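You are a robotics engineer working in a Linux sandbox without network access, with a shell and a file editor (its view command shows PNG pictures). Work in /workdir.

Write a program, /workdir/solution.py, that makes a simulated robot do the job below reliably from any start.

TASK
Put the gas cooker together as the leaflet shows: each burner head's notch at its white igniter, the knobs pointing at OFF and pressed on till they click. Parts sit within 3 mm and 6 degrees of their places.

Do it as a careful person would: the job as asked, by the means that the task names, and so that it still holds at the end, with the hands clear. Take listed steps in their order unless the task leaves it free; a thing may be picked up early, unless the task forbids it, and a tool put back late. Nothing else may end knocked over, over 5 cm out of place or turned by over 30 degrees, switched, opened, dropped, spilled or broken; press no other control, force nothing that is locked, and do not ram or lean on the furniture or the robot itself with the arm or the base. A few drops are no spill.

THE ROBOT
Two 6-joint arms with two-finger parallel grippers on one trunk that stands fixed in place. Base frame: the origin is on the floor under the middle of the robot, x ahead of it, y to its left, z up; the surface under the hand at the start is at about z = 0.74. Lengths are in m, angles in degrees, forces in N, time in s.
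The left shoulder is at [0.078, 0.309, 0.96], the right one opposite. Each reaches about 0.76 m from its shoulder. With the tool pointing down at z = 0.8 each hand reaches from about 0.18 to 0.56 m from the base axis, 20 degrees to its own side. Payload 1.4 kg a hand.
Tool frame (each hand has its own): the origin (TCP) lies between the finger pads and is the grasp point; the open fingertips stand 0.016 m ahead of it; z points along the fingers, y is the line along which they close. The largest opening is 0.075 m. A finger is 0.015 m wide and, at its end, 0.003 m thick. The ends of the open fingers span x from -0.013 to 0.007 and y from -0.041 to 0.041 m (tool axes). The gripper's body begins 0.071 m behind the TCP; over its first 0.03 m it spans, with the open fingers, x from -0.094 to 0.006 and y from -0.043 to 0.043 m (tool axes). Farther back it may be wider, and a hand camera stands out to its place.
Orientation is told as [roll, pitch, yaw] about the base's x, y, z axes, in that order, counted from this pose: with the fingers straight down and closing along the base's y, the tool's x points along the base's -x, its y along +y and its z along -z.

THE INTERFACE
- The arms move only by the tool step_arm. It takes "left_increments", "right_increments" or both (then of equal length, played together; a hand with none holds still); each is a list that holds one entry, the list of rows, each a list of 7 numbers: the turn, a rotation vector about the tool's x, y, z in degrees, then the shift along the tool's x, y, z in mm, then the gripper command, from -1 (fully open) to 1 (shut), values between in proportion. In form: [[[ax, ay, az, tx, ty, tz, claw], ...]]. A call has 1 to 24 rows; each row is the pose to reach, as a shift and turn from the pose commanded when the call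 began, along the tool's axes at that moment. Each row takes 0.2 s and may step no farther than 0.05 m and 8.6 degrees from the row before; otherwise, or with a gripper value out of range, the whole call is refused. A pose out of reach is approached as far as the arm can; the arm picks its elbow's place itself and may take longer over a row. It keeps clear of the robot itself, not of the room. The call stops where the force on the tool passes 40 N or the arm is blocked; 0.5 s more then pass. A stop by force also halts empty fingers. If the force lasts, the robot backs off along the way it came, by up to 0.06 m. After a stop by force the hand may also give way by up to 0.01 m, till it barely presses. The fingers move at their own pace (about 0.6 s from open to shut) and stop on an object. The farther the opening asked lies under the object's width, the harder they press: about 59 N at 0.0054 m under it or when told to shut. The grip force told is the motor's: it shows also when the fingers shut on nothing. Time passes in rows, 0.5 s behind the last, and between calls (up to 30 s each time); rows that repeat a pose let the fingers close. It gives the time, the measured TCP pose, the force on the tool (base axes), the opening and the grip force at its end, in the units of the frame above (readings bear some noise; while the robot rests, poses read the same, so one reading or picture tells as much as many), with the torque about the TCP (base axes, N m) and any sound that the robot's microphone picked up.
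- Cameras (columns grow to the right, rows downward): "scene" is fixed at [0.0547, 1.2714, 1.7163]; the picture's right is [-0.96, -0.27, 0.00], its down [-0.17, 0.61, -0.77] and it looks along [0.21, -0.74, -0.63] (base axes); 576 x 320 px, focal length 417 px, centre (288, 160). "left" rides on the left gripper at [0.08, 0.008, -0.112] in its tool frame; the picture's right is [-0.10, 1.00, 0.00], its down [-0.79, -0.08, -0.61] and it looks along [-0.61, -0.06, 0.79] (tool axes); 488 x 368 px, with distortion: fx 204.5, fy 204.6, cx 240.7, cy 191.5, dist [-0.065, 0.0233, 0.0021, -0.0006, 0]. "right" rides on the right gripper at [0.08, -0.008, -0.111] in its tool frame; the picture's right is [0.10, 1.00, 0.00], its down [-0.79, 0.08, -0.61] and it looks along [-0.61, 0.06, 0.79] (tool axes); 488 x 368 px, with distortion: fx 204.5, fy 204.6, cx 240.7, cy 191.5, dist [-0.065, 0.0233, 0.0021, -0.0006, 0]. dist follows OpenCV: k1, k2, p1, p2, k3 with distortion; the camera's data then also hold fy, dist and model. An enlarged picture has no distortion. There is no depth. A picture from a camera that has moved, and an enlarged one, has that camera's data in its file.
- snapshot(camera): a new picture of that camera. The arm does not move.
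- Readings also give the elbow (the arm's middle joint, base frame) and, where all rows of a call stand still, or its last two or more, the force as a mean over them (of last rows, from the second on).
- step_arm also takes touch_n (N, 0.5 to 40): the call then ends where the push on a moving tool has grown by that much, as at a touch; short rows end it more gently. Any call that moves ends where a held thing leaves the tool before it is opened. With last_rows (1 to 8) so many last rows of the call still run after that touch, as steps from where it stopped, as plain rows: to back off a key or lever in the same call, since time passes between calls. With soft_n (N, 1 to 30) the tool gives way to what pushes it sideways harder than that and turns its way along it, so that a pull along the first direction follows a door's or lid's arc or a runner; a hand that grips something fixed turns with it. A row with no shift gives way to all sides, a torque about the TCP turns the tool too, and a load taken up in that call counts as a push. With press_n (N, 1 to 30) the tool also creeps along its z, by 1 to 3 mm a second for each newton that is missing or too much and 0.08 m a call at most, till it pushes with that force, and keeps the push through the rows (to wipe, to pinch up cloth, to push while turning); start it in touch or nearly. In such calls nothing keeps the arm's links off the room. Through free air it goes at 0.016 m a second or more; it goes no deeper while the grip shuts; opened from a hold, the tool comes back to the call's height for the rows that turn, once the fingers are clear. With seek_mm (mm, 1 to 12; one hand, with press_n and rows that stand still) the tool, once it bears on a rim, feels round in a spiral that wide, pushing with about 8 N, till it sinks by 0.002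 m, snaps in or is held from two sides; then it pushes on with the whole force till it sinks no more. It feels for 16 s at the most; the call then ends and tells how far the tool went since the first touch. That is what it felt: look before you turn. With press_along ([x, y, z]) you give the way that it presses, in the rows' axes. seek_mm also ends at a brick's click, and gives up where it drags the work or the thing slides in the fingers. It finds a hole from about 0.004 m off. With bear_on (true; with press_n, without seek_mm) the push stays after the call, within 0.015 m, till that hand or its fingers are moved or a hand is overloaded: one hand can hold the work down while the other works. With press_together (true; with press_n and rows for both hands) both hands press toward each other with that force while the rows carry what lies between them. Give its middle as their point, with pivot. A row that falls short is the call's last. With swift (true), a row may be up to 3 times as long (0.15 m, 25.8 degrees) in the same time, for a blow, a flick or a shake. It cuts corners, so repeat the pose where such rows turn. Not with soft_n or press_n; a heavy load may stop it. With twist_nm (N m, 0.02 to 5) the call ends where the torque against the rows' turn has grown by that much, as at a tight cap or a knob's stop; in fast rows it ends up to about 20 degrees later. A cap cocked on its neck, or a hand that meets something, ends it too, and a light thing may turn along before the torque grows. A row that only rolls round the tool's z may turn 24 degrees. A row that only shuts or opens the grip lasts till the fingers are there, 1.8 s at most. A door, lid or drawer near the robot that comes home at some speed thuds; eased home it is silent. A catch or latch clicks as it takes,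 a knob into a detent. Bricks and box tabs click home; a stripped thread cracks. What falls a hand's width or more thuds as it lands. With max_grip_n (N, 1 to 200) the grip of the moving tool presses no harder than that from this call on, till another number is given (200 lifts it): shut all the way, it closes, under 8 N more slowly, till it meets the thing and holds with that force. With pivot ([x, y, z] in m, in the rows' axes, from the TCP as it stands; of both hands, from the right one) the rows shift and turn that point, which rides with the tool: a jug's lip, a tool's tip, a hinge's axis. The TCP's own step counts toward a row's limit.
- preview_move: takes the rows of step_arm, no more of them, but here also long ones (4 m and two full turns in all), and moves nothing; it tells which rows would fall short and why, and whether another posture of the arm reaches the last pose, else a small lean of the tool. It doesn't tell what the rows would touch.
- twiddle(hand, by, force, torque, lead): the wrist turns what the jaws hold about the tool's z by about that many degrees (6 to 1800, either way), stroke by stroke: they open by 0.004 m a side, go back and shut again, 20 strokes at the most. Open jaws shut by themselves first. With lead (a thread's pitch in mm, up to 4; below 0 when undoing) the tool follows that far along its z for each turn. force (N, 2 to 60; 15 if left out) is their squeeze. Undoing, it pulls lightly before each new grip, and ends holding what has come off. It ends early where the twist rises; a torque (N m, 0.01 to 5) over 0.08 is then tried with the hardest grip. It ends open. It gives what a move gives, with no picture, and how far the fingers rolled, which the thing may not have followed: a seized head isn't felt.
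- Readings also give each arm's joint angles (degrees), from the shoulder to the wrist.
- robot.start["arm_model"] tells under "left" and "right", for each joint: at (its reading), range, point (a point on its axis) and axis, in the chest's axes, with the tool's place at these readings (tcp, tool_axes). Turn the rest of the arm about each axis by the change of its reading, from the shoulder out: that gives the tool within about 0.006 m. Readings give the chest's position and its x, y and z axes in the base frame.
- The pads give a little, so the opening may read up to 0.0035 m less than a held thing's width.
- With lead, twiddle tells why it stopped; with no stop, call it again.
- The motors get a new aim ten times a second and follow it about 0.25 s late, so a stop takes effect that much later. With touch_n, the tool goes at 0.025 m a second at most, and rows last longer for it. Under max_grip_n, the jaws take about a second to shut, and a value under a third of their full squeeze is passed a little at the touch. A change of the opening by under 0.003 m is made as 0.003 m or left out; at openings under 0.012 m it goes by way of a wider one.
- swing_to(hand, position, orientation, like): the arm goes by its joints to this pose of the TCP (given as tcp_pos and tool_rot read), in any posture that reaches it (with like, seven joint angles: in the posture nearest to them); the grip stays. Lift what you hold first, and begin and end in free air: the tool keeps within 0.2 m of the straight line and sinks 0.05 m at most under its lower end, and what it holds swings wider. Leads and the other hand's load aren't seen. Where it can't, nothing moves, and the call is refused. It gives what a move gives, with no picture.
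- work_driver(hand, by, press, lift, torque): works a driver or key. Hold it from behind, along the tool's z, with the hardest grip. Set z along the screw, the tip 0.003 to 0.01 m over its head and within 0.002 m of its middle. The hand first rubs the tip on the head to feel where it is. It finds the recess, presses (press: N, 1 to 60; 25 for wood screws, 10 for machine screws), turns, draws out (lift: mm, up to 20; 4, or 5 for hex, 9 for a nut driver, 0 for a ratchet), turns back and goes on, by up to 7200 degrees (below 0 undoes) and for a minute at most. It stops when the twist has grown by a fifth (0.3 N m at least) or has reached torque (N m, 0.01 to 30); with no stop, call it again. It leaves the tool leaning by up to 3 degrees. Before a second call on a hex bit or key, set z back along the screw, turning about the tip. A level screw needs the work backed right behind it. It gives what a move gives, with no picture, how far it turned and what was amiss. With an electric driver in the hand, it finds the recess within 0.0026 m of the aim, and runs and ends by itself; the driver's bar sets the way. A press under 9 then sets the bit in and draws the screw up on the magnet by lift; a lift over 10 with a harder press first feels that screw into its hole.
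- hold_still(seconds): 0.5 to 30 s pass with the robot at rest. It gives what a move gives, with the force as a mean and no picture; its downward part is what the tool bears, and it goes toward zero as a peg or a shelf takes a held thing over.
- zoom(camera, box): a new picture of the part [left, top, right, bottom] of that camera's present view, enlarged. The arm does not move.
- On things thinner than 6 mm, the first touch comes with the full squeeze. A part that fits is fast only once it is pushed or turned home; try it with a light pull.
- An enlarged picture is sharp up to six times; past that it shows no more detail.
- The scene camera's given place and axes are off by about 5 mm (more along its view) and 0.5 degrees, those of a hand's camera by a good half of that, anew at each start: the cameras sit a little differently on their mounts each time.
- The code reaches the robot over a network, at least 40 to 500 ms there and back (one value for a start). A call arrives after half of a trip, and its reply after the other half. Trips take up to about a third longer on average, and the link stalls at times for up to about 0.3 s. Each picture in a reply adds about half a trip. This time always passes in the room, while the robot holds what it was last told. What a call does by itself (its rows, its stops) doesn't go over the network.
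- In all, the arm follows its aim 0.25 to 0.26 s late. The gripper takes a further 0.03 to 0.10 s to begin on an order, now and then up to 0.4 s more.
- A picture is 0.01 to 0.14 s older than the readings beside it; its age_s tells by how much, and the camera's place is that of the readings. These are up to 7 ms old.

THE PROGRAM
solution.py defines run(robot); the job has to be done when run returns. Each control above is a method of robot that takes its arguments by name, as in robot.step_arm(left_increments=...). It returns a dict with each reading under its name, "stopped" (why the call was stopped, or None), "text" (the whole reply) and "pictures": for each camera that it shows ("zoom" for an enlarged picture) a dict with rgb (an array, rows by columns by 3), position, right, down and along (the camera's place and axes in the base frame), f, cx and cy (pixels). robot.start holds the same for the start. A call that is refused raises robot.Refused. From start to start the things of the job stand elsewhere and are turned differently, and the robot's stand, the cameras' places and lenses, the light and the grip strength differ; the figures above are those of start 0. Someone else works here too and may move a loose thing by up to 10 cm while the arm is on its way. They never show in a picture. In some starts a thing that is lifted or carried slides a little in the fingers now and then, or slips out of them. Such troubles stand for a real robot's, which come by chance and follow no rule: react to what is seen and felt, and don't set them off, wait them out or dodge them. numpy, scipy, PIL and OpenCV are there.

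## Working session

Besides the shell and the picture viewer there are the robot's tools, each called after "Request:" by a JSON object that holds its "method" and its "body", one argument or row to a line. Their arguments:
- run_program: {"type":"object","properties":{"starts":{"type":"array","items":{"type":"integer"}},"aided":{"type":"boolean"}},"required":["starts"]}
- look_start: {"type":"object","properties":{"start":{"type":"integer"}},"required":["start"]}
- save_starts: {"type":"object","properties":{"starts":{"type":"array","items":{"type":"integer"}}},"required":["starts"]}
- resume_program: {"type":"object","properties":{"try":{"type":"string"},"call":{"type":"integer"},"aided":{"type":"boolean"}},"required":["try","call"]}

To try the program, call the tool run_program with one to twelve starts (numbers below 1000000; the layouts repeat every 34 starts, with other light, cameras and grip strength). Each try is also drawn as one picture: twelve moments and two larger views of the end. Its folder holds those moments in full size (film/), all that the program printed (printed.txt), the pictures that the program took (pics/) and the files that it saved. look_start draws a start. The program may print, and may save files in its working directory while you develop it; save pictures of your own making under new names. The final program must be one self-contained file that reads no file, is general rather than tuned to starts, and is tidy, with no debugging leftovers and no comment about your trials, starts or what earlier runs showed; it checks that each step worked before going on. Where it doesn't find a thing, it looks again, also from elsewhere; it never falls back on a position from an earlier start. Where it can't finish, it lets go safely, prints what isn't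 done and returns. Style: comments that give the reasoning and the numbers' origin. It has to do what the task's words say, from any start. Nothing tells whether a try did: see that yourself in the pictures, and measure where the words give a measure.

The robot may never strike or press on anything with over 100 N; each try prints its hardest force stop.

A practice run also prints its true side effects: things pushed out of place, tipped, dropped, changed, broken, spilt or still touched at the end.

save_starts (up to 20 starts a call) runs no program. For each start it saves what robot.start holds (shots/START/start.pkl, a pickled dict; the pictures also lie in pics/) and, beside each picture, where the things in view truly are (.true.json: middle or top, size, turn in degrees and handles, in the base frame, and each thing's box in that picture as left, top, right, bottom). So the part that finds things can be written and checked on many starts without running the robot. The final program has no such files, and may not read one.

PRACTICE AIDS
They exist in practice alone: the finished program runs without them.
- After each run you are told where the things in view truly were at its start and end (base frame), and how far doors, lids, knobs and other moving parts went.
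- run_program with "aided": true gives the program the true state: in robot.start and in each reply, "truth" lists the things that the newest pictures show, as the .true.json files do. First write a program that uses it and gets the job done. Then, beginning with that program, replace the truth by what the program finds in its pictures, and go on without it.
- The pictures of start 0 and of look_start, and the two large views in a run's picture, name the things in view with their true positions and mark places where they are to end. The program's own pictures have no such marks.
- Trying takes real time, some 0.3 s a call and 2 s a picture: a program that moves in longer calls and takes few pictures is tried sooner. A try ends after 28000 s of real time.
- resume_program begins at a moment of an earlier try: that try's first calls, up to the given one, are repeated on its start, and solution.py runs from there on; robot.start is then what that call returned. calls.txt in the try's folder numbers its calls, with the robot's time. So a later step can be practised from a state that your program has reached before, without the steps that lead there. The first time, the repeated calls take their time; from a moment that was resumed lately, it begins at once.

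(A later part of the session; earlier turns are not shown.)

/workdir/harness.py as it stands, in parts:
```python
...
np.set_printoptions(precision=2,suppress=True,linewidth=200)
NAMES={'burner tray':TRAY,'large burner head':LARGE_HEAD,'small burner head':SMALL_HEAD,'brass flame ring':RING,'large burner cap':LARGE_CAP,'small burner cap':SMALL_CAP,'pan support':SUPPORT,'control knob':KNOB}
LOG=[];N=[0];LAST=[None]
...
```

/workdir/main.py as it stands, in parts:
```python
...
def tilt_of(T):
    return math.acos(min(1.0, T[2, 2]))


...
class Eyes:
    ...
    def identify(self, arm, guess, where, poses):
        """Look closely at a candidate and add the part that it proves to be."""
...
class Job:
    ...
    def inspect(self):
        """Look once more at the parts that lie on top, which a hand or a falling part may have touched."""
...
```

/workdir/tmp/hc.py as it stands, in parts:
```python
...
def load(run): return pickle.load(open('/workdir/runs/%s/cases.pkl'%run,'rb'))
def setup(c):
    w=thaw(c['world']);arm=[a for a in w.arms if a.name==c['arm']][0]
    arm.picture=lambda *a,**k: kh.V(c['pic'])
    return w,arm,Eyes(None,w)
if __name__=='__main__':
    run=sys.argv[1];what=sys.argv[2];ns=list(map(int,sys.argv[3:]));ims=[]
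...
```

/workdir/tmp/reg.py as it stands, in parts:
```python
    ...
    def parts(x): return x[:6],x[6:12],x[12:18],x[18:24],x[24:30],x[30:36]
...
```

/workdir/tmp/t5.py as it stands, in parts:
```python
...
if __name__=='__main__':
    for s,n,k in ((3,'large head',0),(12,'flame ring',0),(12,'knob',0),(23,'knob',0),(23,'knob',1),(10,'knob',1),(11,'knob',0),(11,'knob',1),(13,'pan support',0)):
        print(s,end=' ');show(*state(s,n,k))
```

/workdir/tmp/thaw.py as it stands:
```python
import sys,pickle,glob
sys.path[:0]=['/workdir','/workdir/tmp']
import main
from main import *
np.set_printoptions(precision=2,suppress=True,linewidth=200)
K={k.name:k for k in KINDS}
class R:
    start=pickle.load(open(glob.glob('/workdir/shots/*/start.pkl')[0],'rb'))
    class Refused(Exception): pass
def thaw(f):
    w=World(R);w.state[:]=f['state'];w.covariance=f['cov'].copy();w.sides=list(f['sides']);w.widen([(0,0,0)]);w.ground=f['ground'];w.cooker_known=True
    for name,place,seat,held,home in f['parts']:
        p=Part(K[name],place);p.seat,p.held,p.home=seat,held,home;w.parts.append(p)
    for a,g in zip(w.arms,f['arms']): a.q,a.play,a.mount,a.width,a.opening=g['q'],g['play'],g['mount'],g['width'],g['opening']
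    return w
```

View /workdir/tmp/m.png

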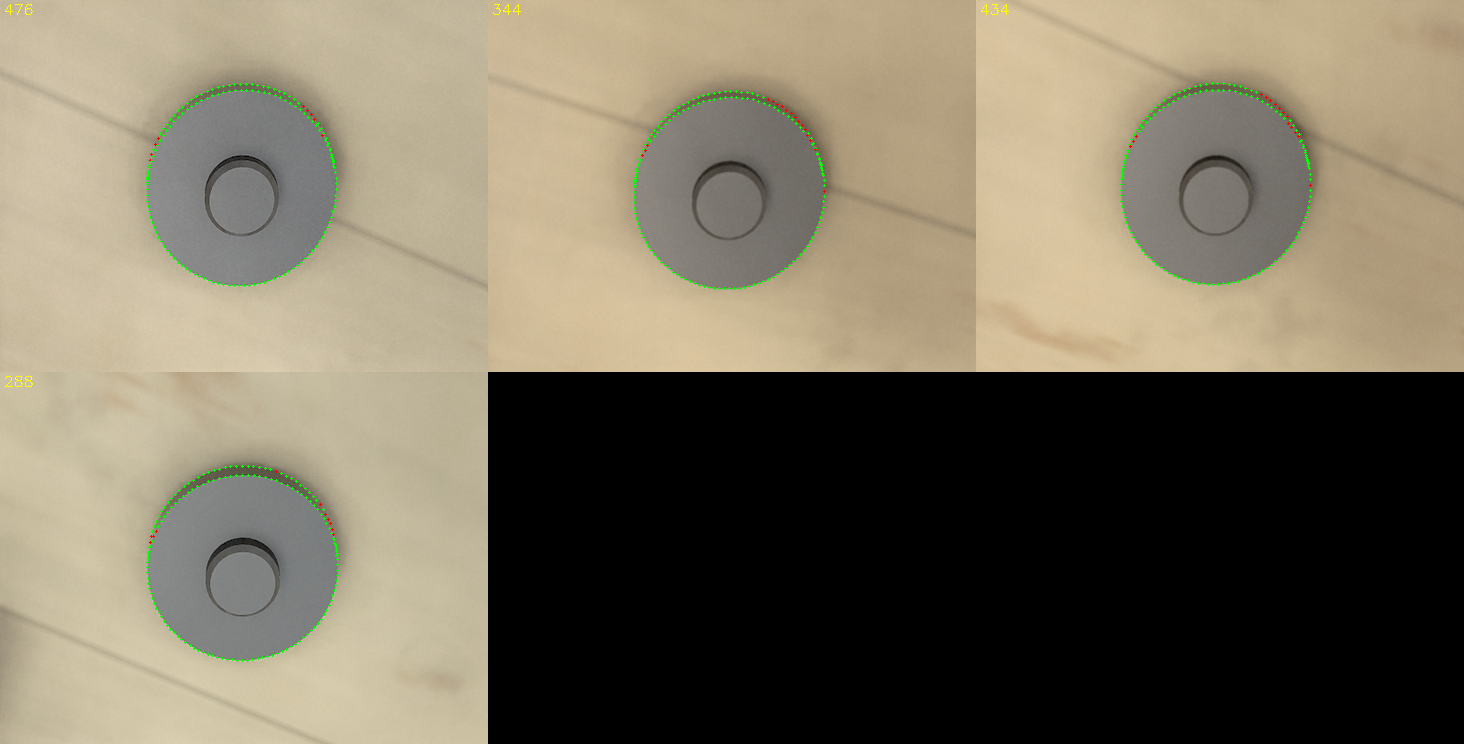

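```bash
cd /workdir; grep -n -E "knob" runs/029_start9/out.txt | grep -E "tile|id knob|cost|TEST" | cut -c1-260 | head -30
```

```text
436:knob left cost 0.3 lean 0 span 11 swing 0 from [0.267, 0.283, 0.74] tilt 0  t=966
446:  tile left [0.31 0.24 0.74] knob:0.32@0.26,0.13,0.74 knob:0.25@0.29,0.12,0.74 knob:0.14@0.37,0.37,0.74 3 cpu 2 TRUE ['knob [0.282, 0.127, 0.75] t0', 'knob [0.309, 0.116, 0.756] t20']
447:    id knob [0.26 0.13 0.74] 826 knob:0.80/0.91/t0 824 knob:0.80/0.90/t0 825 knob:0.49/0.00/t167 -> knob [0.267, 0.13, 0.75] tilt 0
448:knob left cost 1.5 lean 0 span 34 swing 0 from [0.296, 0.155, 0.74] tilt 0  t=991
451:  tile left [0.3  0.15 0.74] knob:0.20@0.29,0.12,0.74 1 cpu 3 TRUE ['knob [0.282, 0.127, 0.75] t0', 'knob [0.309, 0.116, 0.756] t20']
452:    id knob [0.29 0.12 0.74] 845 knob:0.74/0.80/t20 841 knob:0.40/0.74/t0 844 knob:0.30/0.09/t59 -> knob [0.293, 0.117, 0.758] tilt 20
453:knob left cost 1.6 lean 0 span 34 swing 0 from [0.267, 0.13, 0.74] tilt 0  t=1007
492:knob left cost 0.6 lean 6 span 34 swing 0 from [0.29, 0.118, 0.748] tilt 20 ASIDE t=1051
495:knob left cost 0.8 lean 0 span 11 swing 0 from [0.291, 0.118, 0.74] tilt 0  t=1057
505:  tile left [0.38 0.1  0.8 ] knob:0.18@0.35,0.18,0.81 knob:0.16@0.33,0.05,0.74 knob:0.15@0.34,0.03,0.74 knob:0.15@0.35,0.11,0.81 11 cpu 4 TRUE ['knob [0.403, 0.189, 0.816] t0', 'knob [0.346, 0.048, 0.752] t133']
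506:    id knob [0.35 0.18 0.81] 884 knob:0.57/0.89/t74 883 knob:0.24/0.78/t0 885 knob:0.23/0.54/t113 -> None
507:    id knob [0.33 0.05 0.74] 901 knob:0.32/0.85/t71 902 knob:0.31/0.47/t155 897 knob:0.24/0.00/t153 -> None
508:    id knob [0.34 0.03 0.74] 913 knob:0.39/0.00/t95 912 knob:0.36/0.89/t69 910 knob:0.24/0.24/t110 -> None
509:    id knob [0.35 0.11 0.81] 923 knob:0.57/0.90/t74 922 knob:0.23/0.78/t0 925 knob:0.22/0.45/t113 -> None
510:    id knob [0.35 0.21 0.81] 936 knob:0.54/0.88/t74 939 knob:0.46/0.79/t102 935 knob:0.23/0.78/t0 -> None
511:    id knob [0.37 0.18 0.83] 951 knob:0.31/0.45/t90 954 knob:0.29/0.50/t62 953 knob:0.21/0.18/t49 -> None
512:    id knob [0.47 0.07 0.81] 964 knob:0.30/0.58/t42 962 knob:0.21/0.36/t121 965 knob:0.19/0.42/t94 -> None
513:    id knob [0.38 0.18 0.81] 979 knob:0.37/0.32/t82 976 knob:0.17/0.23/t92 978 knob:0.16/0.27/t68 -> None
514:    id knob [0.45 0.07 0.83] 988 knob:0.34/0.84/t46 991 knob:0.33/0.92/t89 989 knob:0.21/0.00/t90 -> None
515:    id knob [0.35 0.07 0.74] 1002 knob:0.49/0.88/t107 1005 knob:0.44/0.87/t72 1003 knob:0.44/0.88/t102 -> None
516:  tile left [0.48 0.03 0.8 ] knob:0.22@0.69,0.05,0.74 knob:0.18@0.68,0.10,0.74 knob:0.17@0.67,0.04,0.74 knob:0.17@0.58,0.06,0.83 16 cpu 5 TRUE ['knob [0.403, 0.189, 0.816] t0', 'knob [0.346, 0.048, 0.752] t133']
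517:    id knob [0.69 0.05 0.74] 1016 knob:0.39/0.62/t126 1014 knob:0.37/0.35/t0 1013 small_cap:0.36/0.00/t0 -> None
518:    id knob [0.68 0.1  0.74] 1027 knob:0.30/0.52/t0 1032 knob:0.26/0.38/t154 1029 knob:0.21/0.32/t69 -> None
519:    id knob [0.58 0.06 0.83] 1045 knob:0.71/0.68/t44 1042 knob:0.51/0.72/t119 1044 knob:0.46/0.87/t135 -> None
520:    id knob [ 0.67 -0.02  0.74] 1055 knob:0.72/0.88/t132 1053 knob:0.55/0.61/t0 1054 knob:0.51/0.39/t70 -> None
521:    id knob [0.65 0.1  0.74] 1066 knob:0.77/0.00/t0 1069 knob:0.55/0.85/t130 1065 small_cap:0.48/0.00/t0 -> None
522:    id knob [ 0.55 -0.11  0.74] 1081 knob:0.51/0.81/t121 1084 knob:0.34/0.00/t49 1085 knob:0.25/0.00/t159 -> None
523:    id knob [0.59 0.1  0.83] 1094 knob:0.38/0.00/t45 1095 knob:0.20/0.17/t111 1092 knob:0.19/0.25/t0 -> None
524:    id knob [0.57 0.12 0.83] 1107 knob:0.44/0.86/t131 1106 knob:0.39/0.00/t44 1111 knob:0.31/0.67/t75 -> None
525:    id knob [0.67 0.12 0.74] 1118 knob:0.76/0.00/t0 1122 knob:0.61/0.21/t64 1120 knob:0.38/0.75/t116 -> None
```

```bash
cd /workdir; sed -n '436,445p;492,504p' runs/029_start9/out.txt | cut -c1-200; cat > tmp/t8.py <<'E'
from hc import *
ims=[]
for c in load('029_start9'):
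    if (c['what']=='id' and any(0<=n-c['n']<13 for n in (901,913,1002,1045,1055))) or (c['what']=='cand' and 875<c['n']<885):
        im=np.ascontiguousarray(c['pic']['rgb'][...,::-1]);cv2.putText(im,str(c['n']),(3,14),0,.5,(0,255,255),1);ims.append(im)
ims=ims[:6];ims+=[ims[0]*0]*(-len(ims)%3)
cv2.imwrite('/workdir/tmp/m.png',np.vstack([np.hstack(ims[i:i+3]) for i in range(0,len(ims),3)]))
E
export PYTHONPATH=$PYTHONPATH:tmp; python tmp/t8.py
```

```text
knob left cost 0.3 lean 0 span 11 swing 0 from [0.267, 0.283, 0.74] tilt 0  t=966
     812_see_part knob q0.90 k0.90 [0.7 -2.9 1.2|0.3 0.7 -0.2]
     813_see_part knob q0.88 k0.89 [0.1 -1.2 0.4|0.1 0.6 -0.3]
   at [0.3 -0.2 0.1|0.2 0.1 0.3]
     814_see_load knob q0.85 k0.84 [-0.1 -0.9 -0.2|-0.3 0.8 -0.3]
   held [-0.3 -0.5 -0.1|-0.2 1.0 -0.0] width 11.2
   TEST DROP [0.309, 0.238, 0.863] tilt 47
    !! 986.0 None ["left joints allow a turn about the tool's z of: [140.0, -90.0]", 'heard: thud']
Trying anew, as out of reach.
   release knob [0.308, 0.237, 0.864] tilt 48 lean 47
knob left cost 0.6 lean 6 span 34 swing 0 from [0.29, 0.118, 0.748] tilt 20 ASIDE t=1051
     872_see_part knob q0.75 k0.76 [1.8 3.0 -5.4|12.9 -13.0 2.0]
   NOT THERE
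knob left cost 0.8 lean 0 span 11 swing 0 from [0.291, 0.118, 0.74] tilt 0  t=1057
     873_see_part knob q0.87 k0.91 [-0.9 -1.8 1.5|-0.0 0.1 1.9]
   may_go True
     874_see_part knob q0.85 k0.88 [1.1 0.8 1.2|-0.2 -0.2 -0.0]
   at [0.9 0.2 0.8|-0.1 0.1 0.1]
     875_see_load knob q0.81 k0.82 [-0.3 -0.8 -0.1|-0.6 0.7 1.1]
   held [-0.1 0.2 0.7|-0.4 0.6 1.2] width 11.2
   TEST DROP [0.382, 0.096, 0.841] tilt 0
Trying anew, as test: the held thing left the tool.
   release knob [0.382, 0.096, 0.854] tilt 0 lean 1
```

View /workdir/tmp/m.png

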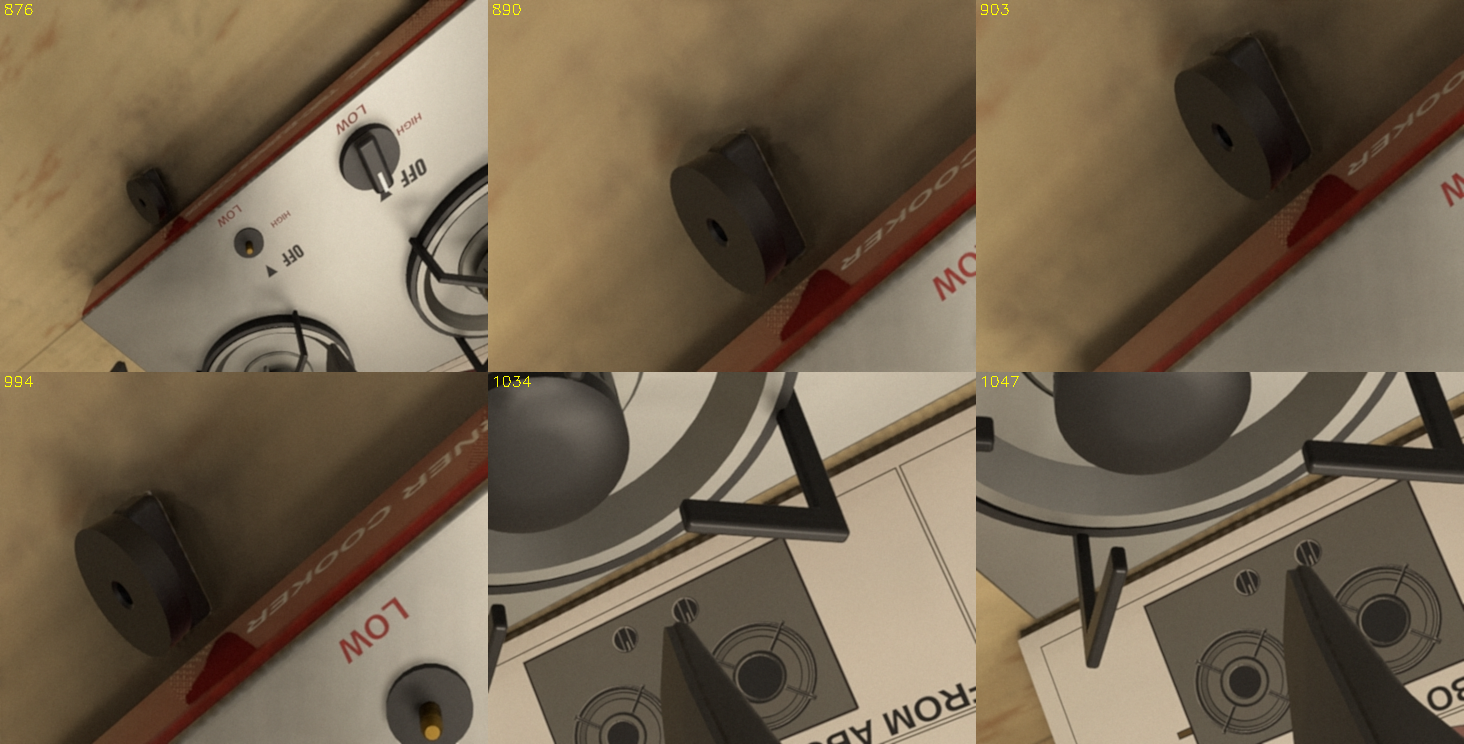

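```bash
cd /workdir; cat > tmp/hid.py <<'E'
"""identify on all recorded hunt cases, judged by the truth"""
import sys,inspect
from hc import *
NAMES={'burner tray':TRAY,'large burner head':LARGE_HEAD,'small burner head':SMALL_HEAD,'brass flame ring':RING,'large burner cap':LARGE_CAP,'small burner cap':SMALL_CAP,'pan support':SUPPORT,'control knob':KNOB}
def cases(runs,false_too=0):
    for run in runs:
        try: C=load(run)
        except FileNotFoundError: continue
        k=0
        for c in C:
            if c['what']!='id': continue
            g,where=c['args'][:2];w,arm,e=setup(c)
            known=[w.where(p)[:3,3] for p in w.parts if p.kind is K[g] and p.held is None]
            T=[t for t in c['truth'] or [] if NAMES.get(t['name']) is K[g] and np.linalg.norm(np.array(t['centre'][:2])-where[:2])<.032 and all(np.linalg.norm(np.array(t['centre'][:2])-p[:2])>.024 for p in known)]
            if T or (false_too and (k:=k+1)%false_too==0 and k<=false_too*12): yield run,c,w,arm,e,(T[0] if T else None)
if __name__=='__main__':
    ok=bad=miss=fp=n=0;t0=time.time()
    for run,c,w,arm,e,t in cases(sys.argv[2:],int(sys.argv[1])):
        g,where=c['args'][:2];m=len(w.parts);res=[];_l=main.locate
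        def loc(view,kind,*a,**k):
            s=_l(view,kind,*a,**k);res.append((kind,s));return s
        main.locate=loc
        e.identify(arm,K[g],*c['args'][1:len(inspect.signature(e.identify).parameters)-1]);main.locate=_l
        p=w.parts[-1] if len(w.parts)>m else None;n+=1
        res.sort(key=lambda r:-r[1].length*(r[1].quality-.5));s=' '.join('%s:%.2f/t%.0f/L%.0f/w%.2f'%(k.name.replace(' ','_'),s.quality,tilt_of(arm.eye@s.place)/DEG,s.length,s.weakest) for k,s in res[:3])
        if t is None:
            if p: fp+=1;print('FALSE',run,c['n'],g,where,s)
        elif p is None: miss+=1;print('MISS ',run,c['n'],g,where,'true',t['centre'],t.get('tilt'),s)
        elif abs(tilt_of(p.place)/DEG-t.get('tilt',0))<8: ok+=1
        else: bad+=1;print('WRONG',run,c['n'],g,where,'true',t['centre'],t.get('tilt'),s)
    print('ok',ok,'wrong',bad,'miss',miss,'false',fp,'of',n,'%.0fs'%(time.time()-t0))
E
export PYTHONPATH=$PYTHONPATH:tmp; ls runs/*/cases.pkl | xargs ls -s | awk '$1>100' ; python tmp/hid.py 0 029_start1 029_start2 029_start3 029_start9 029_start16 029_start24 023_start29 | cut -c1-220
```

```text
 5396 runs/023_start11/cases.pkl
 1084 runs/023_start13/cases.pkl
 1080 runs/023_start25/cases.pkl
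 4300 runs/023_start29/cases.pkl
 1084 runs/023_start30/cases.pkl
 3244 runs/023_start5/cases.pkl
 3240 runs/023_start7/cases.pkl
17244 runs/029_start1/cases.pkl
 1084 runs/029_start12/cases.pkl
 4316 runs/029_start16/cases.pkl
 5396 runs/029_start2/cases.pkl
 3240 runs/029_start23/cases.pkl
 4316 runs/029_start24/cases.pkl
86204 runs/029_start3/cases.pkl
 1080 runs/029_start8/cases.pkl
45808 runs/029_start9/cases.pkl
WRONG 029_start1 252 large cap [0.49 0.44 0.74] true [0.504, 0.435, 0.747] 0 large_cap:0.77/t180/L217/w0.69 large_cap:0.75/t0/L208/w0.68 large_cap:0.75/t0/L208/w0.68
WRONG 029_start1 364 large cap [0.4  0.51 0.74] true [0.409, 0.505, 0.747] 0 large_cap:0.81/t179/L212/w0.67 large_cap:0.81/t0/L205/w0.66 large_cap:0.81/t1/L204/w0.67
WRONG 029_start1 448 large cap [0.4  0.49 0.74] true [0.412, 0.488, 0.747] 0 large_cap:0.83/t179/L214/w0.74 large_cap:0.84/t1/L203/w0.76 large_cap:0.82/t0/L204/w0.74
WRONG 029_start1 532 large cap [0.38 0.55 0.74] true [0.391, 0.548, 0.747] 0 large_cap:0.86/t179/L213/w0.74 large_cap:0.86/t1/L205/w0.74 large_cap:0.85/t0/L205/w0.71
WRONG 029_start2 260 large cap [0.42 0.46 0.74] true [0.419, 0.454, 0.747] 0 large_cap:0.79/t179/L213/w0.71 large_cap:0.79/t1/L206/w0.72 large_cap:0.79/t0/L206/w0.71
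MISS  029_start3 448 large cap [0.64 0.21 0.83] true [0.629, 0.217, 0.846] 0 small_cap:0.62/t0/L19/w0.01 flame_ring:0.38/t0/L39/w0.01 large_cap:0.33/t174/L38/w0.06
MISS  029_start3 508 large cap [0.66 0.22 0.83] true [0.629, 0.217, 0.846] 0 knob:0.57/t0/L19/w0.00 small_cap:0.19/t0/L75/w0.06 large_cap:0.16/t0/L78/w0.03
MISS  029_start3 634 large cap [0.61 0.24 0.81] true [0.629, 0.217, 0.846] 0 small_cap:0.40/t0/L52/w0.15 large_cap:0.27/t44/L53/w0.03 knob:0.23/t0/L53/w0.01
MISS  029_start3 2375 flame ring [0.64 0.21 0.81] true [0.629, 0.217, 0.837] 0 small_cap:0.28/t0/L48/w0.05 flame_ring:0.40/t92/L170/w0.00 large_cap:0.34/t0/L136/w0.17
MISS  029_start3 2413 flame ring [0.62 0.21 0.83] true [0.629, 0.217, 0.837] 0 large_cap:0.61/t0/L204/w0.47 flame_ring:0.29/t166/L161/w0.12 flame_ring:0.29/t177/L198/w0.19
MISS  029_start3 2451 flame ring [0.6  0.21 0.81] true [0.629, 0.217, 0.837] 0 knob:0.32/t0/L62/w0.16 small_cap:0.26/t0/L56/w0.00 large_cap:0.25/t0/L86/w0.09
MISS  029_start3 2557 large head [0.6  0.21 0.83] true [0.629, 0.217, 0.823] 0 large_cap:0.29/t0/L170/w0.17 small_cap:0.21/t0/L137/w0.02 large_head:0.26/t46/L235/w0.13
MISS  029_start3 2677 large head [0.62 0.21 0.81] true [0.629, 0.217, 0.823] 0 small_cap:0.20/t0/L40/w0.00 knob:0.24/t0/L97/w0.07 large_cap:0.32/t0/L168/w0.22
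MISS  029_start9 127 tray [0.54 0.23 0.83] true [0.526, 0.251, 0.814] 5 tray:0.76/t49/L374/w0.00 tray:0.35/t50/L162/w0.00 tray:0.31/t6/L584/w0.20
WRONG 029_start9 316 large cap [0.5  0.3  0.81] true [0.519, 0.301, 0.822] 33 large_cap:0.87/t147/L170/w0.73 large_cap:0.87/t147/L168/w0.73 large_cap:0.87/t33/L162/w0.73
WRONG 029_start9 406 large cap [0.37 0.45 0.74] true [0.388, 0.444, 0.747] 0 large_cap:0.80/t179/L208/w0.64 large_cap:0.79/t1/L198/w0.63 large_cap:0.77/t0/L198/w0.60
WRONG 029_start9 516 large cap [0.35 0.58 0.74] true [0.369, 0.585, 0.747] 0 large_cap:0.82/t179/L206/w0.68 large_cap:0.82/t1/L198/w0.68 large_cap:0.78/t1/L198/w0.65
WRONG 029_start9 600 large cap [0.38 0.53 0.74] true [0.393, 0.527, 0.747] 0 large_cap:0.76/t179/L214/w0.66 large_cap:0.76/t1/L206/w0.65 large_cap:0.75/t1/L205/w0.65
MISS  029_start9 890 knob [0.33 0.05 0.74] true [0.346, 0.048, 0.752] 133 knob:0.32/t71/L138/w0.09 knob:0.31/t155/L146/w0.18 small_cap:0.19/t0/L119/w0.05
MISS  029_start9 903 knob [0.34 0.03 0.74] true [0.346, 0.048, 0.752] 133 knob:0.20/t111/L43/w0.00 knob:0.24/t110/L56/w0.00 knob:0.39/t95/L147/w0.16
MISS  029_start9 994 knob [0.35 0.07 0.74] true [0.346, 0.048, 0.752] 133 knob:0.00/t112/L0/w0.00 knob:0.49/t107/L141/w0.22 knob:0.44/t102/L137/w0.17
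MISS  029_start9 1139 knob [0.34 0.07 0.74] true [0.346, 0.048, 0.752] 133 knob:0.41/t115/L98/w0.00 knob:0.39/t115/L100/w0.08 knob:0.27/t0/L106/w0.03
MISS  029_start9 1152 knob [0.33 0.05 0.74] true [0.346, 0.048, 0.752] 133 knob:0.38/t135/L153/w0.26 knob:0.27/t155/L140/w0.13 knob:0.25/t172/L142/w0.09
WRONG 029_start16 270 large cap [0.58 0.39 0.74] true [0.568, 0.398, 0.747] 0 large_cap:0.77/t180/L211/w0.68 large_cap:0.76/t1/L205/w0.67 large_cap:0.76/t0/L205/w0.67
ok 42 wrong 10 miss 14 false 0 of 66 118s
```

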